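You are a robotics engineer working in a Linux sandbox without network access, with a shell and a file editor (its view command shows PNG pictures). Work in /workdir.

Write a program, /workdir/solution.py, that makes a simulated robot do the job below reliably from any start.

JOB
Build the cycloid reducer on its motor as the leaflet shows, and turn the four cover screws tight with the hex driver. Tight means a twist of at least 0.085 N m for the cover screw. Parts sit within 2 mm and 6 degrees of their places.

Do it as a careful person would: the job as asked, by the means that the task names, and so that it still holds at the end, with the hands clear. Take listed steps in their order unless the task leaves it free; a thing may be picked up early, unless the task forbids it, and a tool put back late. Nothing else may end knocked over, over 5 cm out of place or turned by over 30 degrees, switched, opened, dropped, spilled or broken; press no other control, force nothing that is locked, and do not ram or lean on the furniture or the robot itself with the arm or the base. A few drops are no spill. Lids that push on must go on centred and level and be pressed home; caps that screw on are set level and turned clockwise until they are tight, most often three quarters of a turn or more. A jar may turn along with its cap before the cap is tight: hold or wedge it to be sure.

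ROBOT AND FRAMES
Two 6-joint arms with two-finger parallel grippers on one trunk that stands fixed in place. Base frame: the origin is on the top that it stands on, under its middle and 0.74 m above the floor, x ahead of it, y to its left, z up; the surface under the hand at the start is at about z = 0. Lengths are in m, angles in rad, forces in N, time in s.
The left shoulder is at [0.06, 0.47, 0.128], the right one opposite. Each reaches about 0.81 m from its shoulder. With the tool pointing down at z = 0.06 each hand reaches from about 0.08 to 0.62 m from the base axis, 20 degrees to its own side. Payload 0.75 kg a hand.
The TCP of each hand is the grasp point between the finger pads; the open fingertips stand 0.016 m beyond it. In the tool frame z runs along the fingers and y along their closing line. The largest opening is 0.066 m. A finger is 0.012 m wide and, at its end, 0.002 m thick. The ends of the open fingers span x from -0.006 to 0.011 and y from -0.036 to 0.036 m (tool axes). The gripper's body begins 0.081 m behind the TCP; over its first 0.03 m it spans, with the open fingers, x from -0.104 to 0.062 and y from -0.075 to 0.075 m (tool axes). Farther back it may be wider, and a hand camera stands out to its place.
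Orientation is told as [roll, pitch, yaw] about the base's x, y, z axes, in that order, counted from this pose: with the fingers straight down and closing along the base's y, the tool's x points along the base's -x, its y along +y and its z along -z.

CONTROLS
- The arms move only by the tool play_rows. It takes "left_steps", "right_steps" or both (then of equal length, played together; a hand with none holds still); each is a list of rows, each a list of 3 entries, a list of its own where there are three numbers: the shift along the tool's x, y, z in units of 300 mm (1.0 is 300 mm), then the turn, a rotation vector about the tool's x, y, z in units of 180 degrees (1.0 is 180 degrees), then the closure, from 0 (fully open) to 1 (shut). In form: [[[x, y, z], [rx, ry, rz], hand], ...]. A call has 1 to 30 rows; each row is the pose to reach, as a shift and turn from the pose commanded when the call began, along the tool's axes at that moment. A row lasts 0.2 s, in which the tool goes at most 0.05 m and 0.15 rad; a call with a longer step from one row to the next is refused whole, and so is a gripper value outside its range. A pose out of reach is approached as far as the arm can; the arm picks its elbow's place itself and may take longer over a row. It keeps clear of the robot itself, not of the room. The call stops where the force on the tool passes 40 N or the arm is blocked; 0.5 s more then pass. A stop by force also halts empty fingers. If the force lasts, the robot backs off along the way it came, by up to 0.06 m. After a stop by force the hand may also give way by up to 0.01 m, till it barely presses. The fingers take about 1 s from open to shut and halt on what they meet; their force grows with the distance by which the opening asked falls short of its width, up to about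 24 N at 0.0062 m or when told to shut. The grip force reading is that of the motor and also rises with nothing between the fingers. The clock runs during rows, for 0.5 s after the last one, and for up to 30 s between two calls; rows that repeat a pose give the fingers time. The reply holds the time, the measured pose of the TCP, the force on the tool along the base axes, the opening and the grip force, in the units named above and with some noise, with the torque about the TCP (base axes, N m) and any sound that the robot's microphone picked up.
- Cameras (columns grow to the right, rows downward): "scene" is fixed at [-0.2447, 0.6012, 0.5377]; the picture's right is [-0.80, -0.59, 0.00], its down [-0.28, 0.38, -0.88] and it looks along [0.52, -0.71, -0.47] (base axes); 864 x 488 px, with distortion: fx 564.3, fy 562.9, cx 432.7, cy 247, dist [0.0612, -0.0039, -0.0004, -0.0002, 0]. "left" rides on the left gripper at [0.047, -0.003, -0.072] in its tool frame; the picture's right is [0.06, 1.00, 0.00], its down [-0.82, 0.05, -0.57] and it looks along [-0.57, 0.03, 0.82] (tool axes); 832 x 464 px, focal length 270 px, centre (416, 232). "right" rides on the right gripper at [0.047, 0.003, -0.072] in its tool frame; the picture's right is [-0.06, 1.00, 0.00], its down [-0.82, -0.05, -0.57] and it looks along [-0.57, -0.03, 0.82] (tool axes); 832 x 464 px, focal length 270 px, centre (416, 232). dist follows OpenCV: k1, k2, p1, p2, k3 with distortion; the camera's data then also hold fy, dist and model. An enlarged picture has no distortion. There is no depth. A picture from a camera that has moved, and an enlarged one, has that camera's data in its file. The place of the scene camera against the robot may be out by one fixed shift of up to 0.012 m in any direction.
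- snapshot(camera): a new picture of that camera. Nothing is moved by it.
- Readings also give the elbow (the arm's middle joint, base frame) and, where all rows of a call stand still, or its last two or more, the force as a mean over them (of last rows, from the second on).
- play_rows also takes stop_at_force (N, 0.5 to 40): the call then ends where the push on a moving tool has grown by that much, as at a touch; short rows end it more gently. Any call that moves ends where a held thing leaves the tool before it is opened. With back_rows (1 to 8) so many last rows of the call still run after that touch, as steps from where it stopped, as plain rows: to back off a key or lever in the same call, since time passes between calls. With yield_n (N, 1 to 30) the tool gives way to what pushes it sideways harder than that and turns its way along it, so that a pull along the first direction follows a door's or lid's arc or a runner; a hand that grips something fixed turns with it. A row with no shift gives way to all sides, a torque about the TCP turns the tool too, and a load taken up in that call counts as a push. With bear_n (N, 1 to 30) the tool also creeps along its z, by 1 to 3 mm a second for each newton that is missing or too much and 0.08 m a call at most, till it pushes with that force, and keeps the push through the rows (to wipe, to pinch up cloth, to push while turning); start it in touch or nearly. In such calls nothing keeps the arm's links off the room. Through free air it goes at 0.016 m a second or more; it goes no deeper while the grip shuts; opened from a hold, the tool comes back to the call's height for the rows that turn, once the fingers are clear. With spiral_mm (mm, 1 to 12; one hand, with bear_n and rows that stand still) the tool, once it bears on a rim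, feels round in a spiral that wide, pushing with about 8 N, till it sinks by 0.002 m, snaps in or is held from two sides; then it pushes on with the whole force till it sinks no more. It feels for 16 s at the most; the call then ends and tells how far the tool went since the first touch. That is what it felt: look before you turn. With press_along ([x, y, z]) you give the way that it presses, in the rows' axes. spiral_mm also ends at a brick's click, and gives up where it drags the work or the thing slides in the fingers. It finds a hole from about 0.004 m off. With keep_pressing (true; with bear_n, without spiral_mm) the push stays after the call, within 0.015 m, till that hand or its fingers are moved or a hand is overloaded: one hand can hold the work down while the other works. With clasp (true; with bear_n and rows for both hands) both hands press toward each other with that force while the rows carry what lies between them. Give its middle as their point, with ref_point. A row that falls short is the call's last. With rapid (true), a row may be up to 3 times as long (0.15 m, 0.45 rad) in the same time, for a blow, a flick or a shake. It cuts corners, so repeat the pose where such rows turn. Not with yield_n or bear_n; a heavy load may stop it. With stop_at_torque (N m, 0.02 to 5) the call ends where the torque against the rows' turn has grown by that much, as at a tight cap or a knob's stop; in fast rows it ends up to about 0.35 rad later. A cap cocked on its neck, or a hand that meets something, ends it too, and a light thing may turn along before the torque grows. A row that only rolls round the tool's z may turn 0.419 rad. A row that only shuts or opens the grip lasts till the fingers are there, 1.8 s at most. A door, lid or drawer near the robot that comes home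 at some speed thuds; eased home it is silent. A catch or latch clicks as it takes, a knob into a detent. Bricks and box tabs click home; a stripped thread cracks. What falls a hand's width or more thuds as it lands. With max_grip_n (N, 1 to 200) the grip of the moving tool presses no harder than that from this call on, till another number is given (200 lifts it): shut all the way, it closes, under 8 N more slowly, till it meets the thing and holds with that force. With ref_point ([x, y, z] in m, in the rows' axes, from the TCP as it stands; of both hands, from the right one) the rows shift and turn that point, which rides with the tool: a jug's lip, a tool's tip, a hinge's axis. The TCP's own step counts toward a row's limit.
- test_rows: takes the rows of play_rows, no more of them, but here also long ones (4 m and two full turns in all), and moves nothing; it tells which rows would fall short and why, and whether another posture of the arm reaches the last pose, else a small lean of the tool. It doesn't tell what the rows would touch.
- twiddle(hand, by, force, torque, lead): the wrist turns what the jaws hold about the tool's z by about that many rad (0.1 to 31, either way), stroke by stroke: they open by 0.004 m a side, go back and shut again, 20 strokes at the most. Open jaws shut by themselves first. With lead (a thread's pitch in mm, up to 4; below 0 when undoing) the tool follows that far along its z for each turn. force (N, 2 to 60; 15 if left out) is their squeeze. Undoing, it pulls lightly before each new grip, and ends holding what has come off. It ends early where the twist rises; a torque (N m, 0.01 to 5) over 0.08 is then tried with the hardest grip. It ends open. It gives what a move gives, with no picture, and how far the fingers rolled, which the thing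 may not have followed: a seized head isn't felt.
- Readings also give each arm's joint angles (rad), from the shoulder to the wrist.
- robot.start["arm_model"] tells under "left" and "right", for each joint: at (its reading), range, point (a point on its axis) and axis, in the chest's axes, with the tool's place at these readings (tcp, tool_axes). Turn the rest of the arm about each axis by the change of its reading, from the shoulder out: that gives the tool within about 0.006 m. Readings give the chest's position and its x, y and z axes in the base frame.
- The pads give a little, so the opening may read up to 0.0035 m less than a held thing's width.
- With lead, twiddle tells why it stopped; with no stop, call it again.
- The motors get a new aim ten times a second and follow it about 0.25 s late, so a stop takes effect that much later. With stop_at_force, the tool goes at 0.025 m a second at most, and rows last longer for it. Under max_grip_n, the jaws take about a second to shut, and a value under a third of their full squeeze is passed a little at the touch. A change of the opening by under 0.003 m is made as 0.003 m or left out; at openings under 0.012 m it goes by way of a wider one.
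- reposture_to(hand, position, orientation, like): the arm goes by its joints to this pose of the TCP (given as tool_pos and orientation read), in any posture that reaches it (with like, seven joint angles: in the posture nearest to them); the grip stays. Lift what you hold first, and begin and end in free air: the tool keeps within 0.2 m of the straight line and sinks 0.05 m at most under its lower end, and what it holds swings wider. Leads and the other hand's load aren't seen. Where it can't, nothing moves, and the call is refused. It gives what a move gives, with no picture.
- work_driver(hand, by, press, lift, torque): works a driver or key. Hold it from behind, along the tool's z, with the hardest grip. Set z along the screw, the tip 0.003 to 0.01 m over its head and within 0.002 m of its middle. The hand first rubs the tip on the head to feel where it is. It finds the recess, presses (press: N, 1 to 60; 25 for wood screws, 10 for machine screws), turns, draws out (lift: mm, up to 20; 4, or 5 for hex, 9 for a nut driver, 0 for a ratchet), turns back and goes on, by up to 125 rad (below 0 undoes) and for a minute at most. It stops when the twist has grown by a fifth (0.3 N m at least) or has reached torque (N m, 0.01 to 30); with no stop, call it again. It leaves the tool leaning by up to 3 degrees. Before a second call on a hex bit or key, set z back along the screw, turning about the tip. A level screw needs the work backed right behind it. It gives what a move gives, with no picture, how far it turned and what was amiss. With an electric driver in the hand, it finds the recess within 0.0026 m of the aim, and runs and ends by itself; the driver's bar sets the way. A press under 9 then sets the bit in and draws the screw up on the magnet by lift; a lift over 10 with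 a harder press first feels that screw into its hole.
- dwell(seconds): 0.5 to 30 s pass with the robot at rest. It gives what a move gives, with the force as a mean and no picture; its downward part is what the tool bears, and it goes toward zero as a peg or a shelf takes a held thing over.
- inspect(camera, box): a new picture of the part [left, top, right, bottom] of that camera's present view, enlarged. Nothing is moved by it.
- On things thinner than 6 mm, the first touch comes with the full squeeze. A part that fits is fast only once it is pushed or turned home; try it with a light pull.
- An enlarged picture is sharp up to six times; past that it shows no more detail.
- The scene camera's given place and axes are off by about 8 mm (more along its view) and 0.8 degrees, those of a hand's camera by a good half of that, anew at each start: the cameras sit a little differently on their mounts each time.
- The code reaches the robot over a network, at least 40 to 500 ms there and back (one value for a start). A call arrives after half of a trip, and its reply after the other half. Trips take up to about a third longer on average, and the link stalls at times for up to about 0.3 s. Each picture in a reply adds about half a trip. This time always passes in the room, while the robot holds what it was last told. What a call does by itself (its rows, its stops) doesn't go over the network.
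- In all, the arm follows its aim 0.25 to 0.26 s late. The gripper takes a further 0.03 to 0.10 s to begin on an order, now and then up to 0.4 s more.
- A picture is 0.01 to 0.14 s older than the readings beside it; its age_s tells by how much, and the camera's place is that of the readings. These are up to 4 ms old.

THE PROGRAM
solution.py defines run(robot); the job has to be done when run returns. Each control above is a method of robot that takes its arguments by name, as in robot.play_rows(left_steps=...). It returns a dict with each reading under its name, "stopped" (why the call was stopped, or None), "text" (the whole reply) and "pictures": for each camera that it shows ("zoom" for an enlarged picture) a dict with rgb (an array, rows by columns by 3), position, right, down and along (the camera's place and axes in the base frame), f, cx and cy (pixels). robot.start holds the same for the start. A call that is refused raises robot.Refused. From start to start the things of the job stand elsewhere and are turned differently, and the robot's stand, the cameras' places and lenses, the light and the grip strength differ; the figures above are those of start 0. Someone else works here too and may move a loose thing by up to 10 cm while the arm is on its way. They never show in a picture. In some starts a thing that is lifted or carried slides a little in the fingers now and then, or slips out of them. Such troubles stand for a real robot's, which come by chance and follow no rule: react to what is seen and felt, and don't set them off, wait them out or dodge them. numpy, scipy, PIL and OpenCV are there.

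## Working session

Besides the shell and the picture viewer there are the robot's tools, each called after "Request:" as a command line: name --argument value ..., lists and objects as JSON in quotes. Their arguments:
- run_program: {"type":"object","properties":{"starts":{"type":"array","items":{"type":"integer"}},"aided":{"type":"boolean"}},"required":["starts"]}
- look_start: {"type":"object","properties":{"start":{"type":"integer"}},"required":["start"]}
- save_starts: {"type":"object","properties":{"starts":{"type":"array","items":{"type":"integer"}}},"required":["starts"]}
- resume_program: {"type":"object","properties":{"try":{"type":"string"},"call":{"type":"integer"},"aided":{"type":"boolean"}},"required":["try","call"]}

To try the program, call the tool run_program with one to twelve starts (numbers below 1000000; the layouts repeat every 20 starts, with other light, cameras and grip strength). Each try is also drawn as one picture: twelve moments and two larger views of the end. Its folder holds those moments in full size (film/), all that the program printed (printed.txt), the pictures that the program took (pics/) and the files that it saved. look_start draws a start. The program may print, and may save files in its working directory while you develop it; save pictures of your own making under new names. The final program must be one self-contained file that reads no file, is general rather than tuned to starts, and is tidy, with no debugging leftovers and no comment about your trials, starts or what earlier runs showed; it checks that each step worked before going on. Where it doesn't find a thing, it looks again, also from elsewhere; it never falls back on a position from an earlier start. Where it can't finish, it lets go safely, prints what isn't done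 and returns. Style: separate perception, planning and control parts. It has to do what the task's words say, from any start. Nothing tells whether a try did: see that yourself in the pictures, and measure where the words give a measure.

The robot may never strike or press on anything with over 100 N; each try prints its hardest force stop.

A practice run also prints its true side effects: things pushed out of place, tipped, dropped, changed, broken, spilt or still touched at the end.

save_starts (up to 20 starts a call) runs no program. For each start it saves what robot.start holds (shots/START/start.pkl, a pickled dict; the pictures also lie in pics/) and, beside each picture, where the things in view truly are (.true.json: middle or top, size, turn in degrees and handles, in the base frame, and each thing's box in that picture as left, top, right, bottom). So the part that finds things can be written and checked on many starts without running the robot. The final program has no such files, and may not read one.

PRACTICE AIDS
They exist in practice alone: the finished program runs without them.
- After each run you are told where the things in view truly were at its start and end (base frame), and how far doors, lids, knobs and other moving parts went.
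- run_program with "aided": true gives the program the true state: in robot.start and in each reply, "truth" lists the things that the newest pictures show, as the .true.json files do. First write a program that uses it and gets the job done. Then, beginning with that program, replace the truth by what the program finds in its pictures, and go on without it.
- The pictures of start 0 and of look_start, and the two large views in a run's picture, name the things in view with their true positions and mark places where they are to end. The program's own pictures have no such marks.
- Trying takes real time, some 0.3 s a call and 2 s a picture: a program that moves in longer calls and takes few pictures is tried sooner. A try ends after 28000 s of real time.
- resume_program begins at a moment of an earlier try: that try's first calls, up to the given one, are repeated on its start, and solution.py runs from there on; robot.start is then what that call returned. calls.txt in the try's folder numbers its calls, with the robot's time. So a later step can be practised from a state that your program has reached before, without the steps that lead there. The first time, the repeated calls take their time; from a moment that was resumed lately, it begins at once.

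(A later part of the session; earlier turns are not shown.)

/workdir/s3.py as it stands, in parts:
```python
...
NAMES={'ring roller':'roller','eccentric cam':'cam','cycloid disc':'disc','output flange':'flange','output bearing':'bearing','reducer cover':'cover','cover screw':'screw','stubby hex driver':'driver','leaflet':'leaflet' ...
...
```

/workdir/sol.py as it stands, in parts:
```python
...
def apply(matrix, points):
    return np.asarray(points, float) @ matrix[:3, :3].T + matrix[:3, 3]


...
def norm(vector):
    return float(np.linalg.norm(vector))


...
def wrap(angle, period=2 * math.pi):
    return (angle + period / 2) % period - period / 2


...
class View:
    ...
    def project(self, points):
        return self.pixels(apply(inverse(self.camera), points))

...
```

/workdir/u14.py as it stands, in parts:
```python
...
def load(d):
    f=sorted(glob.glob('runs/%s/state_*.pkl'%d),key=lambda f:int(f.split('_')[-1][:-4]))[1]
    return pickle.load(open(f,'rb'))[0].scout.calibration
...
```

```bash
cd /workdir && cat src/b_vision.py && sed -n 1,60p src/e3_grasp.py
```

```text
# ======================================================================================
# Perception: pictures, edge models and their fit
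# ======================================================================================


class View:
    """One picture, with the pose of its camera (x right, y down, z along the view)."""

    def __init__(self, picture):
        self.rgb = picture["rgb"]
        self.height, self.width = self.rgb.shape[:2]
        self.f = float(picture["f"])
        self.middle = np.array([picture["cx"], picture["cy"]], float)
        left, _, right = np.linalg.svd(np.column_stack([picture[k] for k in ("right", "down", "along")]))
        self.camera = pose(picture["position"], left @ right)
        self.blocked = np.zeros((self.height, self.width), np.uint8)
        self._blurred = {}

    def pixels(self, in_camera):
        return self.middle + self.f * in_camera[..., :2] / np.maximum(in_camera[..., 2:], 1e-4)

    def project(self, points):
        return self.pixels(apply(inverse(self.camera), points))

    def ray(self, pixels):
        flat = (np.asarray(pixels, float) - self.middle) / self.f
        return np.concatenate([flat, np.ones_like(flat[..., :1])], -1) @ self.camera[:3, :3].T

    def on_level(self, pixels, height):
        """Where the rays through pixels meet the level plane at this height."""
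        ray, eye = self.ray(pixels), self.camera[:3, 3]
        return eye + ray * (height - eye[2]) / np.minimum(ray[..., 2:], -1e-3)

    def shows(self, pixels, margin=3):
        x, y = np.atleast_2d(pixels).T
        inside = (x > margin) & (x < self.width - margin) & (y > margin) & (y < self.height - margin)
        inside[inside] = self.blocked[y[inside].astype(int), x[inside].astype(int)] == 0
        return inside

    def block(self, pixels, grow=0):
        """Leaves the convex hull of these pixels out of all fits."""
        hull = cv2.convexHull(np.clip(pixels, -2e4, 2e4).astype(np.int32))
        cv2.fillConvexPoly(self.blocked, hull, 1)
        if grow >= 1:
            cv2.polylines(self.blocked, [hull], True, 1, int(2 * grow))

    def colours(self):
        return colour_masks(self)

    def blurred(self, sigma):
        key = round(2 * math.log2(sigma))
        if key not in self._blurred:
            tone = np.sqrt(self.rgb.astype(np.float32) + 12) * 22
            self._blurred[key] = cv2.GaussianBlur(tone, (0, 0), 2 ** (key / 2))
        return self._blurred[key]

    def sample(self, pixels, sigma=0.7):
        at = (pixels - 0.5).astype(np.float32)
        return cv2.remap(self.blurred(sigma), at[..., 0], at[..., 1], cv2.INTER_LINEAR, borderMode=cv2.BORDER_REPLICATE)


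class Shape:
    """The edges of a thing in its own frame, and upright cylinders that may hide them.  Given in mm.

    Its edges are true within rough.  Of a black thing only the outline shows.
    """

    def __init__(self, spacing=1.0, rough=0.3, black=False):
        self.spacing, self.rough, self.black = spacing, rough, black
        self.points, self.tangents = np.zeros((0, 3)), np.zeros((0, 3))
        self.walls, self.solids = [], []

    def path(self, corners):
        corners = np.asarray(corners, float)
        run = np.r_[0, np.cumsum(np.linalg.norm(np.diff(corners, axis=0), axis=1))]
        count = max(2, round(run[-1] / self.spacing))
        at = (np.arange(count) + 0.5) * run[-1] / count
        points, ahead, behind = (np.column_stack([np.interp(at + step, run, c) for c in corners.T])
                                 for step in (0, 0.2, -0.2))
        self.points = np.vstack([self.points, points * MM])
        self.tangents = np.vstack([self.tangents, (ahead - behind) / 0.4])
        return self

    def ring(self, radius, z, at=(0, 0), arc=(0, 2 * math.pi)):
        angles = np.linspace(*arc, 121)
        return self.path(np.column_stack([at[0] + radius * np.cos(angles), at[1] + radius * np.sin(angles),
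                                          np.full(121, z)]))

    def solid(self, radius, low, high, at=(0, 0)):
        self.solids.append(np.array([*at, radius, low, high]) * MM)
        return self

    def cylinder(self, radius, low, high, at=(0, 0)):
        self.walls.append(np.array([*at, radius, low, high]) * MM)
        return self.solid(radius, low, high, at)

    def add(self, other, placement):
        """Takes in another shape that stands upright at this pose."""
        self.points = np.vstack([self.points, apply(placement, other.points)])
        self.tangents = np.vstack([self.tangents, other.tangents @ placement[:3, :3].T])
        for mine, theirs in ((self.walls, other.walls), (self.solids, other.solids)):
            for x, y, radius, low, high in theirs:
                foot = apply(placement, [x, y, low])
                mine.append(np.array([foot[0], foot[1], radius, foot[2], foot[2] + high - low]))
        return self

    def hides(self, points, eye):
        """For each point, whether a solid lies between it and the eye (one for all, or one for each)."""
        if not self.solids or not len(points):
            return np.zeros(len(points), bool)
        x, y, radius, low, high = np.array(self.solids).T[:, :, None]
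        slack = 0.1 * MM
        way = eye - points
        rise = np.where(np.abs(way[:, 2]) < 1e-9, 1e-9, way[:, 2])
        a, b = (low + slack - points[:, 2]) / rise, (high - slack - points[:, 2]) / rise
        enter, leave = np.maximum(np.minimum(a, b), 0), np.minimum(np.maximum(a, b), 1)
        dx, dy = points[:, 0] - x, points[:, 1] - y
        nearest = -(dx * way[:, 0] + dy * way[:, 1]) / (way[:, 0] ** 2 + way[:, 1] ** 2 + 1e-12)
        nearest = np.minimum(np.maximum(nearest, enter), leave)
        gap = np.hypot(dx + nearest * way[:, 0], dy + nearest * way[:, 1])
        return ((leave > enter) & (gap < radius - slack)).any(0)

    def edges(self, eye):
        """Points and tangents of the edges and outlines that an eye at this place can see."""
        points, tangents = [self.points], [self.tangents]
        for x, y, radius, low, high in self.walls:
            way = eye[:2] - (x, y)
            if norm(way) > 1.5 * radius:
                heights = np.arange(low + 0.7 * MM, high - 0.4 * MM, self.spacing * MM)
                for side in (-1, 1):
                    rim = (x, y, 0) + radius * level(heading(way) + side * math.acos(radius / norm(way)))
                    points.append(rim + heights[:, None] * UP)
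                    tangents.append(np.tile(UP, (len(heights), 1)))
        points, tangents = np.vstack(points), np.vstack(tangents)
        seen = ~self.hides(points, eye)
        if self.black:
            seen &= ~self.hides(points, 2 * points - eye)
        return points[seen], tangents[seen]


def visible_edges(view, shape, placement):
    """The shape's edge points that the view shows, with their pixels and normals."""
    local = inverse(view.camera) @ placement
    points, tangents = shape.edges(inverse(local)[:3, 3])
    pixels = view.pixels(apply(local, points))
    seen = view.shows(pixels) & (apply(local, points)[:, 2] > 0.02)
    points, pixels = points[seen], pixels[seen]
    along = view.pixels(apply(local, points + 0.1 * MM * tangents[seen])) - pixels
    along /= np.linalg.norm(along, axis=1, keepdims=True) + 1e-12
    return points, pixels, along[:, ::-1] * (-1, 1)


def nearest_edges(view, pixels, normals, reach):
    """For each pixel, how far along its normal the likeliest edge lies (nan where there is none)."""
    step = max(0.7, reach / 5)
    offsets = np.arange(-7, 8) * step
    line = pixels[:, None] + offsets[:, None] * normals[:, None]
    along = (normals[:, ::-1] * (-1.5, 1.5))[:, None]
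    profile = sum(view.sample(line + k * along, step) for k in (-1, 0, 1)) / 3
    slope = np.linalg.norm(profile[:, 2:] - profile[:, :-2], axis=2)
    before, here, after = slope[:, :-2], slope[:, 1:-1], slope[:, 2:]
    offsets = offsets[2:-2]
    peak = (here >= before) & (here > after) & (here > 5)
    merit = peak * np.sqrt(here) * np.exp(-(offsets / reach) ** 2)
    pick = np.arange(len(pixels)), merit.argmax(1)
    fine = 0.5 * (before[pick] - after[pick]) / np.minimum(before[pick] - 2 * here[pick] + after[pick], -1e-6)
    return np.where(merit[pick] > 0, offsets[pick[1]] + step * fine, np.nan)


class Fit:
    """A fitted pose, the share of its edges that were found, and the information in it (own frame)."""

    def __init__(self, placement, share=0.0, count=0, information=None):
        self.pose, self.share, self.count = placement, share, count
        self.information = np.zeros((6, 6)) if information is None else information


def fit_edges(views, shape, start, spread, reaches=(2.0, 1.4, 1.0, 0.7, 0.5, 0.35, 0.3), frame=None):
    """Moves the shape from start till its edges lie on those in the views.

    spread tells how far it may shift along, and turn about, the axes of a frame (by default those of the base);
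    reaches are the distances (mm) over which the edges are sought, round by round.
    """
    placement, local = start, inverse(pose(start[:3, 3]) if frame is None else frame) @ start
    turn = local[:3, :3]
    scaled = np.block([[turn, np.cross(local[:3, 3], turn.T).T], [0 * turn, turn]]) / np.array(spread)[:, None]
    stiffness = scaled.T @ scaled
    for reach in reaches:
        rows, gaps, noises, count = [], [], [], 0
        for view in views:
            points, pixels, normals = visible_edges(view, shape, placement)
            if not len(points):
                continue
            local = inverse(view.camera) @ placement
            in_camera = apply(local, points)
            per_mm = view.f * MM / np.median(in_camera[:, 2])
            found = nearest_edges(view, pixels, normals, max(reach * per_mm, 1.6))
            slant = -(normals * in_camera[:, :2]).sum(1) / in_camera[:, 2]
            pull = (np.column_stack([normals, slant]) * view.f / in_camera[:, 2:]) @ local[:3, :3]
            keep = ~np.isnan(found)
            rows.append(np.hstack([pull, np.cross(points, pull)])[keep])
            gaps.append(found[keep])
            noises.append(np.full(keep.sum(), max(reach * per_mm / 3.5, 0.45)))
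            count += len(points)
        if sum(map(len, gaps)) < 10:
            return Fit(placement)
        noise = np.concatenate(noises)
        rows, gaps = np.vstack(rows) / noise[:, None], np.concatenate(gaps) / noise
        strayed, step = pose_twist(inverse(start) @ placement), np.zeros(6)
        for width in (3.0, 2.0, 1.5, 1.0, 1.0, 1.0):
            weight = 0.15 / (1 + ((gaps - rows @ step) / width) ** 2)
            information = rows.T @ (rows * weight[:, None])
            step = np.linalg.solve(information + stiffness, rows.T @ (weight * gaps) - stiffness @ strayed)
        placement = placement @ twist_pose(step)
    return Fit(placement, float((np.abs(gaps - rows @ step) < 1.6).sum() / count), count, information)


def search_edges(view, shape, guesses, reach, grain, keep, level):
    """The best few poses among the guesses, each slid across the view by up to reach."""
    eye = view.camera[:3, 3]
    depth = apply(inverse(view.camera), guesses[0][:3, 3])[2]
    shrink = max(1.0, grain * view.f / depth)
    size = round(view.width / shrink), round(view.height / shrink)
    small = cv2.resize(view.blurred(0.7), size, interpolation=cv2.INTER_AREA)
    gx, gy = (cv2.Sobel(small, cv2.CV_32F, *order) / 4 for order in ((1, 0), (0, 1)))
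    free = cv2.resize(view.blocked, size, interpolation=cv2.INTER_NEAREST) == 0
    slope = np.sqrt((gx * gx + gy * gy).sum(2))
    strength = slope / (slope + 12) * free
    doubled = np.arctan2(2 * (gx * gy).sum(2), (gx * gx - gy * gy).sum(2))
    span = max(1, round(reach * view.f / depth / shrink))
    maps = [np.pad(cv2.GaussianBlur(strength * np.cos(doubled - k * math.pi / 4), (0, 0), 0.7), span)
            for k in range(8)]
    results = []
    for guess in guesses:
        _, pixels, normals = visible_edges(view, shape, guess)
        stride = max(1, len(pixels) // 400)
        cells = (pixels[::stride] * size / (view.width, view.height)).astype(int)
        kinds = np.round(np.arctan2(normals[::stride, 1], normals[::stride, 0]) / (math.pi / 8)).astype(int) % 8
        score = np.zeros((2 * span + 1, 2 * span + 1), np.float32)
        for (x, y), kind in zip(cells, kinds):
            score += maps[kind][y:y + 2 * span + 1, x:x + 2 * span + 1]
        for _ in range(2):
            y, x = np.unravel_index(score.argmax(), score.shape)
            old = view.project(guess[:3, 3])
            new = old + (np.array([x, y]) - span) * shrink
            place = view.on_level(new, guess[2, 3]) if level else eye + unit(view.ray(new)) * norm(guess[:3, 3] - eye)
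            results.append((score[y, x] / (len(cells) + 20), pose(place, guess[:3, :3])))
            score[max(0, y - 2):y + 3, max(0, x - 2):x + 3] = -np.inf
    return [placement for _, placement in sorted(results, key=lambda item: -item[0])[:keep]]


def locate(view, shape, guesses, reach, spread, grain=1.0 * MM, keep=3, frame=None, level=False):
    """Searches round the guesses, at their height if level is set, and returns the best fit."""
    starts = search_edges(view, shape, guesses, reach, grain, keep, level)
    reaches = np.geomspace(2.5 * grain / MM, shape.rough, 8)
    return max((fit_edges([view], shape, start, spread, reaches, frame) for start in starts), key=lambda fit: fit.share)


# ======================================================================================
# Planning: views and grasps
# ======================================================================================

TIP_CORNERS = np.array([[8.6, 0, 17.0], [-1.25, 0, 16.7]]) * MM
FULL_OPENING = 0.066
STRADDLE = 0.032
PLAY = 0.009
HOVER = 0.035
CLEAR = 0.018

# Shifts to try one after the other where something does not go in.
MISSES = [0 * UP] * 2 + [(0.001 + 0.0001 * k) * level(2.4 * k) for k in range(7)]

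Grasp = collections.namedtuple("Grasp", "hand width cost")
Plan = collections.namedtuple("Plan", "cost arm grasp target", defaults=(math.inf, None, None, None))


def vantage(chain, mount, point, rotation, distance, off_axis=14 * DEG):
    """The joint angles at which the camera sees the point from this distance, clear of the fingers."""
    sight = mount[:3, 3] + distance * np.array([-math.sin(off_axis), 0, math.cos(off_axis)])
    return chain.reach(pose(point - rotation @ sight, rotation))


def survey_postures(chain, aside):
    """Postures from which one arm's camera covers its half of the bench, moved outward by aside."""
    postures = []
    for x, y, yaw, pitch in ((0.16, 0.22, 0, 0.42), (0.22, 0.22, 0, 0.2), (0.3, 0.22, 0, 0.05), (0.37, 0.22, 0, -0.12),
                             (0.42, 0.22, 0, -0.3), (0.27, 0.16, -1.1, -0.15)):
        options = (chain.reach(pose([x, (y + aside) * chain.outward, 0.32], hand_rotation(yaw * chain.outward, pitch - less)))
                   for less in (0, 0.08, 0.16, 0.24, 0.32))
        postures += [angles for angles in options if strain(chain, angles) < math.inf][:1]
    return postures


def choose_vantage(obstacles, arm, point, distance, pitches, setbacks):
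    """An easy posture from which the arm has a free view of the point, or None."""
    options = []
    for rank, pitch in enumerate(pitches):
        for yaw in YAWS:
            angles = vantage(arm.chain, arm.mount, point, hand_rotation(yaw, pitch), distance)
            if strain(arm.chain, angles) < math.inf:
                cost = strain(arm.chain, angles) + setback_cost(setbacks, arm, arm.chain.true_hand(angles))
                options.append((cost + 0.1 * rank + 0.1 * abs(angles[5]), angles))
    for _, angles in sorted(options, key=lambda option: option[0]):
        eye = apply(arm.chain.true_hand(angles), arm.mount[:3, 3])
        if obstacles.arm_gap(arm.chain, angles, FULL_OPENING) > 0.02 and not obstacles.hides(point, eye):
            return angles
    return None


def tips_below_pad(rotation):
    return ((PAD - TIP_CORNERS) @ rotation.T)[:, 2].max()


def upright_grasp(kind, yaw, pitch):
    """The hand in the frame of a standing part."""
    rotation = hand_rotation(yaw, pitch)
    return pose((kind.floor + tips_below_pad(rotation)) * UP - rotation @ PAD, rotation)
```

```bash
cd /workdir && for r in 053 055; do echo == $r; awk '/ stow /{f=1} /tighten|take |peck/{f=0} f' runs/${r}_start7/log.txt | grep -E "stow|sink|lower|circle|TROUBLE|seated" | cut -c1-130 | awk '{printf "%s\n",$0}' | sed 's/  */ /g' | head -75; done
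```

```text
== 053
[960 1441s] stow 
[966 1452s] sink -> [-0. -0.2 0.9 -0.2 0. 0.1] trim [-1.2 1.2 0.3]
[969 1456s] lower -> [ 0.8 0.1 39.8 -0.1 -0.5 0.5] F[0.2, 2.3, 15.0]
[970 1460s] circle -> [-0.2 -0.6 40. -0.3 -0.1 0.3] F[3.2, 3.2, 8.2] (0.0025, 5)
[971 1465s] circle -> [-0.8 -1. 39.9 0. -0.3 -0. ] F[3.3, 6.4, 12.9] (0.003, 8)
[976 1469s] sink -> [-0.4 0.1 0.6 0.1 -0.1 -0.1] trim [-0.2 1. 0.5]
[979 1473s] lower -> [ 0.6 0.3 40.2 -0.1 -0.5 0.4] F[0.8, 4.4, 15.0]
[980 1477s] circle -> [-0.2 0. 39.7 0.1 0.1 0.1] F[3.9, 4.7, 5.4] (0.0025, 5)
[981 1482s] circle -> [ 0.2 -0.3 39.5 -0.2 -0.2 0.2] F[3.9, 6.2, 11.2] (0.003, 8)
[986 1486s] sink -> [-0.5 0.5 0.6 0.1 -0.4 -0.3] trim [-0.5 0.6 -0.1]
[1001 1504s] lower -> [ 0.4 -0.3 -0. -0.1 -0.2 -0. ] F[1.2, 1.7, 3.2]
[1005 1508s] 156_seated_driver 0.68/341 [-0.4 0.5 -0.5 0.7 0.4 0.9] true-err [-5.2 -1.7 -1.1] tilt 0 0.0s
[1418 2190s] stow 
[1424 2200s] sink -> [ 0.1 0.3 0.1 -0.2 0. -0.1] trim [-0.2 -1.2 0.4]
[1427 2204s] lower -> [ 1. 0.1 40.2 0.3 -0.4 0.3] F[1.6, 5.0, 15.5]
[1428 2208s] circle -> [-1. -0.8 40.4 -0.1 0.1 0.1] F[1.5, 3.5, 7.7] (0.0025, 5)
[1429 2213s] circle -> [-0.7 -1.4 40.2 -0.1 -0. 0.1] F[3.1, 5.9, 11.7] (0.003, 8)
[1434 2217s] sink -> [ 0.1 -0.3 -0. -0. 0.1 0.1] trim [-0.5 -0.5 -0.2]
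[1437 2221s] lower -> [ 1.5 0.3 40.4 0.1 -0.4 0.7] F[-1.3, -1.1, 14.3]
[1438 2226s] circle -> [-0.5 -0.3 40.4 -0.2 -0.2 0. ] F[4.0, 5.7, 7.1] (0.0025, 5)
[1439 2230s] circle -> [-0.2 -0.5 40.4 -0.4 -0.2 0. ] F[4.1, 6.6, 12.0] (0.003, 8)
[1444 2235s] sink -> [ 0.3 0.1 0.3 -0. -0.1 -0.1] trim [-0.4 -0.8 0.2]
[1447 2238s] lower -> [ 1.3 0.2 40.1 -0. -0.4 0.2] F[1.6, 4.8, 15.8]
[1448 2243s] circle -> [ 0.2 -0.3 40.2 -0. -0.3 -0.3] F[4.1, 6.4, 6.5] (0.0025, 5)
[1449 2247s] circle -> [ 0.8 -1.4 39.6 -0.1 -0.2 -0.3] F[4.9, 6.8, 10.1] (0.003, 8)
[1454 2252s] sink -> [-0.6 -0.9 0. 0.2 0.2 0.3] trim [-0.9 -0.4 0.1]
[1457 2255s] lower -> [ 0.6 0. 40.2 -0.1 -0.2 0.5] F[-1.0, 1.9, 15.0]
[1458 2260s] circle -> [ 0.1 -0.5 40.2 -0.2 -0.2 -0.1] F[2.7, 2.3, 4.9] (0.0025, 5)
[1459 2264s] circle -> [-0.1 -0.6 39.9 -0.1 -0.4 -0.2] F[2.5, 5.1, 13.5] (0.003, 8)
[1464 2269s] sink -> [-0.9 0.5 0. 0. -0. 0.3] trim [-1.1 -0.5 0.1]
[1467 2272s] lower -> [-0.3 0.2 40.2 -0. -0.2 0.7] F[-0.9, -1.2, 13.8]
[1468 2277s] circle -> [-0.4 -0.1 40.3 0. -0. 0.1] F[4.1, 5.2, 6.5] (0.0025, 5)
[1469 2282s] circle -> [ 0. -0.6 40.1 -0.1 -0.1 0.2] F[3.6, 5.7, 11.2] (0.003, 8)
[1474 2286s] sink -> [-0.3 0.4 0.3 0.1 0.1 -0.2] trim [-0.9 -0.4 -0.1]
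[1477 2290s] lower -> [ 0.5 0.8 40. -0.2 -0.5 0.3] F[0.4, 3.3, 15.8]
[1478 2294s] circle -> [ 0.2 -0.1 40. 0.1 -0.3 -0.3] F[3.6, 5.9, 5.3] (0.0025, 5)
[1479 2299s] circle -> [ 0.5 -0.7 40. -0. -0.5 -0.3] F[2.9, 3.8, 11.2] (0.003, 8)
[1484 2303s] sink -> [-0.5 0.5 0.5 0. -0.1 0. ] trim [-0.4 -0.5 0.1]
[1487 2306s] lower -> [-0.5 1. 40.3 0.2 -0.4 0.4] F[-1.0, -0.9, 12.2]
[1488 2311s] circle -> [-1.4 -0.4 40.4 -0. -0.1 -0.1] F[3.0, 4.9, 5.6] (0.0025, 5)
[1489 2316s] circle -> [-0.7 -0.4 40.3 -0.3 -0. 0.1] F[3.7, 5.1, 10.9] (0.003, 8)
[1494 2320s] sink -> [ 0.3 0. 0.6 -0. -0.2 -0. ] trim [-0.2 -1.2 -0.1]
[1497 2324s] lower -> [ 1.4 0. 40.1 -0.1 -0.3 0.7] F[0.4, 3.5, 16.1]
[1498 2328s] circle -> [ 1. -1.3 39.8 -0.3 0. -0.2] F[3.9, 4.2, 7.7] (0.0025, 5)
[1499 2333s] circle -> [ 1.1 -3.1 39.2 -0.1 -0.2 -0.5] F[3.7, 5.5, 9.7] (0.003, 8)
[1504 2337s] sink -> [-0. -0.2 0.2 -0.1 0. 0.1] trim [-0.7 -0.8 -0.7]
[1507 2340s] lower -> [ 0.8 0.5 40.4 -0.2 -0.6 0.9] F[-0.8, 2.0, 18.3]
[1508 2345s] circle -> [ 0.9 -0.6 40.2 0.1 -0.4 0.2] F[2.1, 4.2, 7.4] (0.0025, 5)
[1509 2350s] circle -> [ 0.9 -2.2 39.8 -0.1 -0.5 -0.3] F[3.9, 5.6, 11.6] (0.003, 8)
[1510 2351s] TROUBLE Trouble('the driver does not go in')
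== 055
[1273 1718s] stow 
[1279 1731s] sink -> [ 0.3 0.2 -0.3 0.1 -0.1 -0. ] trim [-0.3 0.2 -0.4]
[1282 1734s] lower -> [ 0.4 0.5 40.8 0. -0.5 0.6] F[0.4, 4.7, 17.1]
[1283 1739s] circle -> [-0.5 0.4 40.6 -0. -0. -0.1] F[3.1, 5.2, 5.4] (0.0025, 5)
[1284 1743s] circle -> [-0.8 0.1 40.5 -0. -0.2 -0. ] F[4.3, 7.9, 11.2] (0.003, 8)
[1289 1748s] sink -> [-1.1 -0.3 -0.4 0.1 -0. 0.1] trim [-0.1 -0. -0.6]
[1292 1751s] lower -> [-0.6 0.8 40.7 -0.1 -0.4 0.6] F[-1.8, -1.6, 15.1]
[1293 1756s] circle -> [-1. 0.4 40.9 0. -0.1 0.1] F[2.7, 3.9, 6.3] (0.0025, 5)
[1294 1760s] circle -> [-1.2 0.6 40.8 -0.2 -0.1 0.1] F[2.7, 3.3, 9.6] (0.003, 8)
[1299 1765s] sink -> [-0.1 -0.6 -1. -0. -0.2 0. ] trim [ 0.4 -0.1 -0.5]
[1302 1768s] lower -> [-0.4 0.3 40.6 -0.3 -0.1 1. ] F[-0.9, 2.9, 17.6]
[1303 1773s] circle -> [-0.7 0.4 40.7 -0.3 0.2 0.4] F[2.1, 6.4, 6.5] (0.0025, 5)
[1304 1778s] circle -> [-0.8 0.1 40.6 -0.2 0.1 0.5] F[2.3, 7.6, 11.8] (0.003, 8)
[1309 1782s] sink -> [ 0.4 -0.7 0.5 -0.2 -0.2 -0. ] trim [ 0.7 -0.4 -0. ]
[1312 1785s] lower -> [ 0.3 0.7 40.7 -0.1 -0.1 0.5] F[0.1, 4.4, 16.7]
[1313 1790s] circle -> [-0.4 0. 41.1 0. -0.1 -0.1] F[3.2, 3.8, 3.7] (0.0025, 5)
[1314 1794s] circle -> [-0.4 -0.1 41. 0. -0.1 0. ] F[3.8, 8.4, 11.1] (0.003, 8)
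[1319 1799s] sink -> [-0.3 -0.6 -0.5 0. -0. 0.1] trim [ 0.2 -0.5 -0.9]
[1322 1802s] lower -> [-0.2 0.2 40.6 -0.1 -0.2 0.4] F[-3.4, -1.7, 16.1]
[1323 1807s] circle -> [ 0. 0.1 40.7 -0.1 0. 0.2] F[2.4, 3.9, 6.1] (0.0025, 5)
[1324 1812s] circle -> [-0.1 0.2 40.6 -0.3 -0.1 0.1] F[4.1, 7.1, 10.4] (0.003, 8)
[1329 1816s] sink -> [-0.2 0.1 -0.1 -0.4 0.2 0.1] trim [ 0.3 -1. -1.1]
[1332 1820s] lower -> [-0.2 0.2 40.8 -0.4 -0.1 0.9] F[0.0, 3.4, 17.4]
[1333 1824s] circle -> [-1.1 -0.4 40.8 -0.2 -0.1 0.3] F[0.4, 1.9, 5.5] (0.0025, 5)
[1334 1829s] circle -> [-1.1 -0.7 40.7 -0. -0.1 0.3] F[2.5, 7.2, 13.0] (0.003, 8)
[1339 1833s] sink -> [-0.4 0.3 -0.1 -0.1 0. -0. ] trim [ 0.2 -0.6 -0.9]
[1342 1836s] lower -> [-0.8 0.7 40.7 0.2 -0.4 0.9] F[-1.0, 4.9, 17.4]
[1343 1841s] circle -> [-1.7 0.5 40.8 0.1 -0.1 0.4] F[1.0, 6.8, 7.8] (0.0025, 5)
[1344 1846s] circle -> [-1.4 -0. 40.7 0.1 -0.1 0.4] F[3.2, 6.6, 12.9] (0.003, 8)
[1349 1850s] sink -> [-0.3 -0.1 -0.3 -0.1 0.1 0.2] trim [ 0.7 -0.5 -0.9]
[1352 1854s] lower -> [ 0.2 0.9 40.6 -0.1 -0.3 0.8] F[-1.9, 2.6, 17.6]
[1353 1858s] circle -> [-0. 0.7 40.7 -0. -0.3 0.1] F[4.4, 8.0, 7.6] (0.0025, 5)
[1354 1863s] circle -> [ 0.3 0.2 40.7 -0.1 0.1 0.1] F[2.5, 7.0, 12.8] (0.003, 8)
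[1359 1867s] sink -> [-0.3 -0.9 -0.3 -0.2 -0. 0.2] trim [-0.3 -0.3 -0. ]
[1362 1871s] lower -> [-0.9 0.3 40.7 -0.1 -0.5 0.8] F[-1.3, 4.1, 17.0]
[1363 1875s] circle -> [-2.7 1.2 41. -0. 0.1 0.2] F[1.7, 4.2, 6.8] (0.0025, 5)
[1364 1880s] circle -> [-2.6 0.4 40.6 -0.1 0. 0. ] F[3.0, 7.4, 9.2] (0.003, 8)
[1365 1881s] TROUBLE Trouble('the driver does not go in')
[1366 1883s] stow 
[1371 1887s] sink -> [-0.4 -0. 0.4 -0.1 -0. 0.1] trim [ 0.7 -1.6 -0.9]
[1374 1891s] lower -> [-0.3 -0.1 40.5 -0.2 -0.3 1. ] F[0.1, 4.0, 16.4]
[1375 1895s] circle -> [-0.5 -0.5 40.7 -0.2 0.1 0.4] F[3.2, 8.0, 7.8] (0.0025, 5)
[1376 1900s] circle -> [-0.3 -0.7 40.5 -0.4 0.1 0.4] F[3.2, 5.5, 12.2] (0.003, 8)
[1381 1904s] sink -> [-0.7 -0. 0.1 0.1 0.2 0.3] trim [ 0.5 -0.7 -0.2]
[1384 1908s] lower -> [-0.7 0.8 40.5 -0.4 0.1 0.8] F[-0.8, 3.2, 16.8]
[1385 1912s] circle -> [-0.4 0.3 40.6 -0.3 0.1 0.1] F[4.2, 7.7, 7.8] (0.0025, 5)
[1386 1917s] circle -> [-0.5 -0.5 40.6 -0.1 -0.2 -0.1] F[3.3, 8.5, 8.8] (0.003, 8)
[1391 1922s] sink -> [-0.6 0.2 0.2 -0.3 0.1 0. ] trim [ 0.6 -0.3 -0.5]
[1394 1925s] lower -> [-0.4 0.8 40.8 -0.2 -0.1 0.7] F[-0.2, 2.7, 15.0]
[1395 1930s] circle -> [-1.1 1.2 40.8 -0.1 0.2 0.5] F[3.0, 7.5, 7.4] (0.0025, 5)
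[1396 1934s] circle -> [-1. 0.8 40.7 -0.1 0.1 0.2] F[2.5, 7.4, 10.1] (0.003, 8)
[1401 1938s] sink -> [ 0.6 1.2 1.4 0.2 -0.1 -0.1] trim [-0.2 -0.6 -1.2]
[1404 1942s] lower -> [-0.3 0.5 40.7 -0.3 -0.1 0.4] F[-0.8, 4.5, 15.9]
[1405 1946s] circle -> [-0.4 0.3 40.9 -0.2 0. 0.2] F[1.9, 7.4, 8.6] (0.0025, 5)
[1406 1951s] circle -> [-0.5 0.1 40.8 -0.1 0. 0.3] F[3.0, 4.9, 11.5] (0.003, 8)
[1411 1955s] sink -> [ 0.1 1. -0.3 0.2 0. 0.3] trim [ 0.3 -0.6 -0.6]
[1414 1959s] lower -> [-0.2 0.7 40.6 -0.1 -0.1 0.5] F[-2.5, -0.6, 13.0]
[1415 1964s] circle -> [-0.6 0.3 40.7 0.1 -0.2 0. ] F[1.7, 4.1, 6.1] (0.0025, 5)
[1416 1968s] circle -> [-0.1 -0.1 40.7 -0.2 -0.2 -0.2] F[4.2, 6.9, 10.8] (0.003, 8)
[1421 1972s] sink -> [-0.5 1.7 1.3 0.1 -0.2 -0.2] trim [ 0.3 -1. -0.4]
[1424 1976s] lower -> [-0.4 0.9 40.4 -0. -0.2 1. ] F[-1.7, 5.4, 16.9]
[1425 1980s] circle -> [-0.9 0.7 40.5 -0.1 0.2 0.4] F[2.4, 8.4, 4.8] (0.0025, 5)
[1426 1985s] circle -> [-1.1 0.1 40.5 0.1 -0.1 -0.1] F[3.6, 8.0, 11.0] (0.003, 8)
[1431 1990s] sink -> [ 0. 0.3 0.2 -0.1 0.2 -0.1] trim [ 0.5 -1.3 -0.2]
[1434 1993s] lower -> [-0.6 -0.5 40.7 -0.2 -0. 0.7] F[-1.7, 3.8, 15.2]
[1435 1998s] circle -> [-1.9 0.4 40.5 0. 0. 0.3] F[1.9, 8.8, 7.5] (0.0025, 5)
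[1436 2002s] circle -> [-1.4 0.3 40.4 -0.4 0.1 0.1] F[2.8, 7.1, 10.9] (0.003, 8)
[1441 2007s] sink -> [-0.3 -0.2 1.1 0.2 0.1 0.1] trim [ 0.7 -1.5 -0.5]
[1456 2024s] lower -> [ 0.4 -0.2 -0.1 0.1 -0. -0.1] F[-0.1, 2.0, 3.3]
[1460 2028s] 279_seated_driver 0.64/280 [-0.2 0.2 0.2 0.2 0.1 -0. ] true-err [-5.3 -1.9 -0.7] tilt 0 0.0s
[1852 2557s] stow 
[1857 2564s] sink -> [ 1.2 0.4 1.6 -0.2 -0.2 0.2] trim [ 0.1 -0.4 0.3]
[1860 2568s] lower -> [ 0.3 4. 40.8 1. -0.3 -0.5] F[1.7, 3.4, 13.7]
[1861 2572s] circle -> [-1.5 0.3 40.1 -0.1 0.2 -0.3] F[3.2, 2.2, 10.3] (0.0025, 5)
[1862 2577s] circle -> [-1.6 1.6 39.4 0.1 -0. -0. ] F[3.7, 3.9, 9.9] (0.003, 8)
```

```bash
cd /workdir && ls runs/055_start7/fits/*fallen_driver*.jpg runs/055_start7/fits/*resting_driver*.jpg runs/055_start7/fits/*seated_driver*.jpg | head; python3 - <<'E'
import cv2
im=cv2.imread('/workdir/runs/055_start7/fits/385_held_driver.jpg');print(im.shape)
c=im[0:110,370:490];cv2.imwrite('/workdir/v/m.png',cv2.resize(c,None,fx=6,fy=6,interpolation=cv2.INTER_CUBIC))
E
```

```text
runs/055_start7/fits/116_fallen_driver.jpg
runs/055_start7/fits/117_resting_driver.jpg
runs/055_start7/fits/279_seated_driver.jpg
runs/055_start7/fits/280_fallen_driver.jpg
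runs/055_start7/fits/281_resting_driver.jpg
runs/055_start7/fits/388_seated_driver.jpg
runs/055_start7/fits/389_fallen_driver.jpg
runs/055_start7/fits/390_resting_driver.jpg
runs/055_start7/fits/474_seated_driver.jpg
runs/055_start7/fits/475_fallen_driver.jpg
(464, 832, 3)
```

View /workdir/v/m.png

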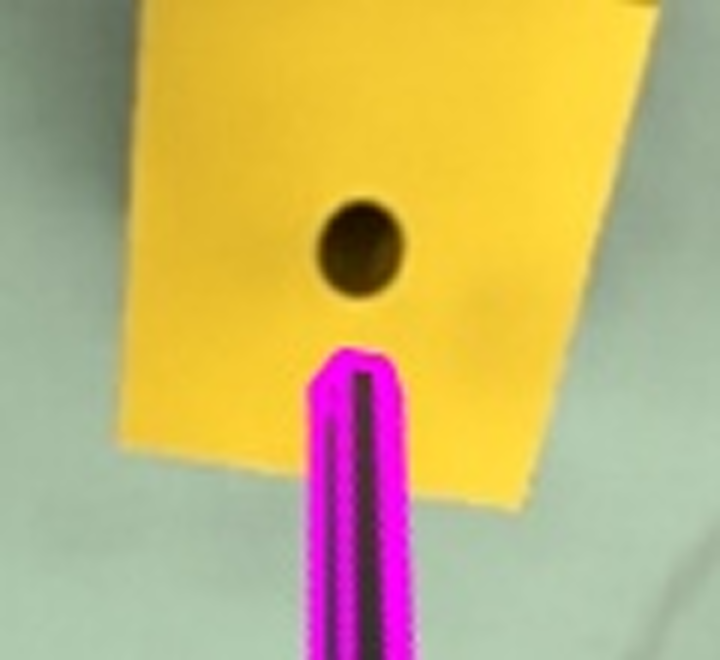

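```bash
cd /workdir && cat u20.py; python3 u20.py runs/04[2-4]_start* runs/052_start7 2>&1 | cut -c1-260 | head -60
```

```text
import sys,glob
from dev import *
for d in sys.argv[1:]:
    out=[];last={}
    for f in sorted(glob.glob(d+'/fits/*.pkl')):
        name,a,kw,P,truth=pickle.load(open(f,'rb'));o=''
        for t in truth:
            k=NAMES.get(t['name'])
            if k in('cam','disc','flange') and t['centre'][2]>0.06 and t['centre'][2]<(0.072 if k!='flange' else .089):
                s=round(wrap(t['yaw']+90,360) if k=='cam' else wrap(t['yaw']-30,60))
                if s!=last.get(k): o+=' %s %d'%(k,s)
                last[k]=s
        if o: out.append(f.split('/')[-1][:-4]+o)
    print(d,' | '.join(out))
runs/042_start0 077_seated_cam cam -2 | 083_seated_disc cam 1 disc 0 | 091_seated_flange flange 0 | 103_held_bearing cam 0 disc -1 | 107_seated_bearing flange 1 | 109_seated_bearing flange 0
runs/042_start1 075_seated_cam cam -2 | 081_held_disc cam -3 | 083_held_disc cam -4 | 085_held_disc cam -3 | 087_seated_disc cam 0 disc -2 | 090_held_flange flange 26 | 093_seated_flange disc 0 flange 0 | 101_seated_bearing flange -1 | 109_seated_cover flange 
runs/042_start3 085_seated_cam cam 0 | 093_held_disc cam -1 | 099_seated_disc cam -9 disc -2 | 102_held_flange flange 28 | 106_seated_flange flange 0 | 114_seated_bearing flange -2 | 116_seated_bearing flange 0
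runs/042_start5 078_seated_cam cam 1 | 084_seated_disc disc 0 | 092_seated_flange flange 0 | 112_seated_bearing flange 1 | 120_seated_cover flange 0
runs/043_start1 
runs/043_start3 
runs/043_start5 
runs/044_start16 065_seated_cam cam 0 | 070_seated_disc cam -8 disc 0 | 076_seated_flange disc -1 flange -1
runs/044_start2 059_seated_cam cam 0 | 064_seated_disc cam -2 disc 1 | 070_seated_flange disc 0 flange 0 | 075_seated_bearing cam -3 flange -1 | 082_held_cover flange -2
runs/044_start4 081_seated_cam cam 1 | 086_seated_disc disc 0 | 092_seated_flange disc -4 flange -8 | 097_seated_bearing flange -7
runs/044_start7 061_seated_cam cam 0 | 068_held_disc cam -1 | 070_seated_disc cam 0 disc 0 | 075_seated_flange cam -1 disc -1 flange 0 | 080_seated_bearing flange 1
runs/052_start7 086_fallen_screw disc -1 flange 1
```

```bash
cd /workdir && sed -n 60,200p src/e3_grasp.py
```

```text
def grasps(kind, placement, rough):
    """The ways to take a part that rests in this pose.  Rough ones do for moving it but not for fitting it."""
    axis = placement[:3, 2]
    if axis[2] > 0.9:
        return [Grasp(upright_grasp(kind, yaw, pitch), kind.width, 0.8 * abs(pitch))
                for pitch in np.array([0, -12, 12, -24, 24, -36, 36, -46]) * DEG for yaw in YAWS]
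    floor = apply(placement, kind.points)[:, 2].min()
    ways = [(180, -40, 0.0), (180, -32, 0.4), (180, -46, 0.3), (0, 32, 1.2)]
    if rough:
        ways += [(yaw + flip, pitch, 0.5 * abs(pitch) * DEG + cost) for yaw, cost in ((0, 0), (90, 0.7), (25, 1), (-25, 1))
                 for flip in (0, 180) for pitch in (0, -15, 15, -30, 30, -42)]
    found = []
    for yaw, pitch, cost in ways:
        rotation, lengthwise = hand_rotation(heading(axis) + yaw * DEG, pitch * DEG), yaw % 180 == 90
        centre = apply(placement, kind.middle if lengthwise else kind.hold * UP)
        pad = np.array([*centre[:2], max(centre[2], floor + 0.3 * MM + tips_below_pad(rotation))])
        pad -= (pad[2] - centre[2]) * math.tan(pitch * DEG) * level(heading(axis) + yaw * DEG)
        width = kind.height if lengthwise else kind.width
        found.append(Grasp(inverse(placement) @ pose(pad - rotation @ PAD, rotation), width, cost))
    return sorted(found, key=lambda grasp: grasp.cost)


def approach_cost(obstacles, chain, hand, opening, rise):
    """How awkward it is to come straight down to this pose from rise above it; inf where it can't be done."""
    cost, postures = 0.0, []
    for lift in (rise, 0, rise / 2):
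        postures.append(chain.reach(shifted(hand, lift * UP)))
        cost = max(cost, strain(chain, postures[-1]))
        if cost == math.inf or np.abs(postures[0] - postures[-1]).max() > 0.8:
            return math.inf
    depth = -hand_spheres(round(opening, 3))[:, 2]
    wanted, spare = np.interp(depth, (-0.017, 0.0, 0.08), (0.001, 0.003, 0.007)), math.inf
    for lift in (0.0012, 0.012, rise):
        spare = min(spare, (obstacles.hand_gaps(shifted(hand, lift * UP), opening) / wanted).min())
        if spare < 0.3:
            return math.inf
    if obstacles.arm_gap(chain, postures[0], opening) < 0.001:
        return math.inf
    return cost + 1.5 * max(0.0, 1.5 - spare) ** 2 + 0.1 * abs(postures[1][3])


class Planner:
    """Chooses arm, grasp and target for moving one thing.  setbacks are (arm, hand pose) that went wrong."""

    def __init__(self, scene, arms, thing, setbacks):
        self.scene, self.arms, self.thing, self.kind, self.setbacks = scene, arms, thing, thing.kind, setbacks
        self.obstacles, self.known = scene.obstacles(thing), {}

    def cost(self, arm, hand, width, rise):
        key = arm.side, width, rise, (hand.round(4) + 0.0).tobytes()
            self.known[key] = approach_cost(self.obstacles, arm.chain, hand, width + PLAY, rise)
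            if self.known[key] < math.inf:
                self.known[key] += setback_cost(self.setbacks, arm, hand)

    def best_target(self, arm, grasp, targets, rise, start, bound=math.inf):
        """targets are (extra cost, pose), the cheapest first; start is the posture that the arm comes from."""
        best = Plan(bound)
        for extra, target in targets:
            if extra >= best.cost:
                break
            cost = extra + self.cost(arm, target @ grasp.hand, grasp.width, rise)
            if cost < best.cost:
                cost += 0.05 * norm(arm.chain.reach(target @ grasp.hand) - start)
                best = min(best, Plan(cost, arm, grasp, target), key=lambda plan: plan.cost)
        return best

    def transfer(self, placement, targets, rise, rough=False, bound=math.inf):
        """The cheapest way from this pose to one of the targets in one grasp; no arm if none is under the bound."""
        best = Plan(bound)
        for grasp in grasps(self.kind, placement, rough):
            if grasp.cost + targets[0][0] >= best.cost:
                break
            for arm in self.arms:
                hand = placement @ grasp.hand
                cost = grasp.cost + self.cost(arm, hand, grasp.width, HOVER)
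                if cost < best.cost:
                    plan = self.best_target(arm, grasp, targets, rise, arm.chain.reach(hand), best.cost - cost)
                    best = plan._replace(cost=plan.cost + cost) if plan.arm else best
        return best

    def free_places(self):
        """Places on the bench with room all round, the roomiest first."""
        grid = np.array([(x, y, 0) for x in np.arange(0.1, 0.5, 0.01) for y in np.arange(-0.4, 0.41, 0.01)])
        room = np.minimum(*(self.obstacles.distances(grid + (0, 0, z)).min(0) + z / 2 for z in (0.002, 0.05)))
        merit = np.minimum(room - self.kind.size, 0.06) - 0.05 * np.linalg.norm(grid - (0.25, 0, 0), axis=1)
        places = []
        while len(places) < 14 and merit.max() > 0.004:
            places.append(grid[merit.argmax()])
            merit[np.linalg.norm(grid - places[-1], axis=1) < 0.07] = -1
        return places

    def resting_poses(self):
        """Poses on the free places that differ from the present one by a turn about the vertical alone."""
        tilt = min(self.kind.tilts, key=lambda tilt: abs(math.cos(tilt) - self.thing.pose[2, 2]))
        own = Rotation.from_matrix(self.thing.pose[:3, :3]).as_euler("ZYZ")[2] if tilt else 0.0
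        return [self.kind.resting(place, yaw, tilt) @ pose(rotation=rot_z(own))
                for place in self.free_places() for yaw in YAWS[::2]]

    def relay(self, targets, rise, bound):
        """The cheapest way to a place on the bench from where the thing can go on to one of the targets."""
        stops = [(self.transfer(stop, targets, rise, bound=bound).cost, stop) for stop in self.resting_poses()]
        stops = sorted((stop for stop in stops if stop[0] < bound), key=lambda stop: stop[0])
        return self.transfer(self.thing.pose, stops, HOVER, True, bound) if stops else Plan()

    def targets(self, seat):
        return [(0.0, seat @ turn) for turn in self.kind.turns()]

    def direct(self, seat, rise):
        return self.transfer(self.thing.pose, self.targets(seat), rise)

    def plan(self, seat, rise):
        """A plan, and whether it ends at the seat."""
        direct = self.direct(seat, rise)
        relay = self.relay(self.targets(seat), rise, min(direct.cost, 12) - 1) if direct.cost > 1.8 else Plan()
        return (relay, False) if relay.arm else (direct, True)

    def put_away(self, arm):
        """Where on the bench this arm can leave the thing that it holds."""
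        grasp = Grasp(inverse(arm.held), arm.opening, 0.0)
        return self.best_target(arm, grasp, [(0.0, stop) for stop in self.resting_poses()], HOVER, arm.angles)

    def press(self, seat):
        """How to set both fingertips on the top of a ring, to either side of its shaft."""
        plans = []
        for pitch in np.array([0, -10, -20]) * DEG:
            rotation = hand_rotation(0, pitch)
            hand = pose(self.kind.height * UP - rotation @ TIP_CORNERS.mean(0), rotation)
            for arm in self.arms:
                costs = [(approach_cost(self.obstacles, arm.chain, target @ hand, STRADDLE, 0.06), target)
                         for _, target in self.targets(seat)]
                cost, target = min(costs, key=lambda pair: pair[0])
                cost += 3 * abs(pitch) + norm(arm.chain.shoulder - seat[:3, 3]) + setback_cost(self.setbacks, arm, target @ hand)
                plans.append(Plan(cost, arm, Grasp(hand, STRADDLE, 0.0), target) if cost < math.inf else Plan())
        return min(plans, key=lambda plan: plan.cost)


def setback_cost(setbacks, arm, hand):
```

```bash
cd /workdir && cat u29.py | head -30; cat > u37.py <<'E'
import glob
from dev import *
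ims=[]
for f in sorted(glob.glob('runs/04[24]_start*/fits/*seated_disc.pkl')):
    name,a,kw,P,truth=pickle.load(open(f,'rb'));v=a[0]
    c=v.project(apply(P,[0,0,.017]));e=v.project(apply(P,[0.016,0,.017]));e2=v.project(apply(P,[0,0.016,.017]));r=max(norm(e-c),norm(e2-c))
    M=np.array([[190/r,0,190-c[0]*190/r],[0,190/r,190-c[1]*190/r]])
    im=cv2.warpAffine(v.rgb[...,::-1].copy(),M,(380,380),flags=cv2.INTER_CUBIC)
    y=[wrap(t['yaw']+90,360) for t in truth if NAMES.get(t['name'])=='cam']
    cv2.putText(im,'%s %s %.1fpx/mm'%(f[5:16],y,r/16),(5,20),0,.5,(255,0,255),1);ims.append(im)
while len(ims)%4: ims.append(ims[0]*0)
cv2.imwrite('v/m.png',np.vstack([np.hstack(ims[i:i+4]) for i in range(0,len(ims),4)]))
E
python3 u37.py
```

```text
from dev import *
import glob
D='runs/052_start7/fits/'
def shape(r1=11.1,z1=126,R=15.4,z2=122.4,z3=66.5,r4=9.4,z4=61,r5=6.8,z5=52,rb=2.89,z0=0,rt=2.89,zc=0):
    s = Shape(1.0).solid(R*.857, z3, z2).solid(8.1, z4, 125.6).solid(5.6, z5, z4).solid(2.3, 1.0, z5)
    corners = np.array([level(k * math.pi / 3) for k in range(7)])
    for radius, height in ((r1, z1), (R, z2), (R, z3), (r5, z5)):
        s.path(radius * corners + height * UP)
    for corner in corners[:6]:
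        s.path([radius * corner + height * UP for radius, height in ((r5, z5), (r4, z4), (R, z3), (R, z2))])
        s.path([rb * corner + height * UP for height in (0.8, z5-1)])
    s.spacing=0.25
    return s.path(rt*corners+z0*UP)
def show(v,sh,P,c,w,s):
    im=v.rgb[...,::-1].astype(float);im=(255*(im/255)**0.6).astype(np.uint8)
    M=np.array([[s,0,-(c[0]-w)*s+ (s-1)/2],[0,s,-(c[1]-w)*s+(s-1)/2]])
    im=cv2.warpAffine(im,M,(int(2*w*s),int(2*w*s)),flags=cv2.INTER_CUBIC)
    for u in visible_edges(v,sh,P)[1]: cv2.circle(im,tuple(np.round(((u-(np.array(c)-w))*s-.5)*16).astype(int).tolist()),10,(255,0,255),-1,cv2.LINE_AA,4)
    return im
if __name__=='__main__':
    ims=[]
    for f in sorted(glob.glob(D+'*driver.pkl')):
        n,a,k,P,tr=pickle.load(open(f,'rb'));v=a[0]
        if 'held' not in f or f[-19:-16] in('123','143','175'):
            print(f,v.f,apply(inverse(P),v.camera[:3,3])*1000,v.project(P[:3,3]))
            if 'held' not in f: ims.append(overlay(v,shape(),P,r=8))
    cv2.imwrite('v/m.png',np.vstack([np.hstack(ims[k:k+2]) for k in (0,2,6)]))
```

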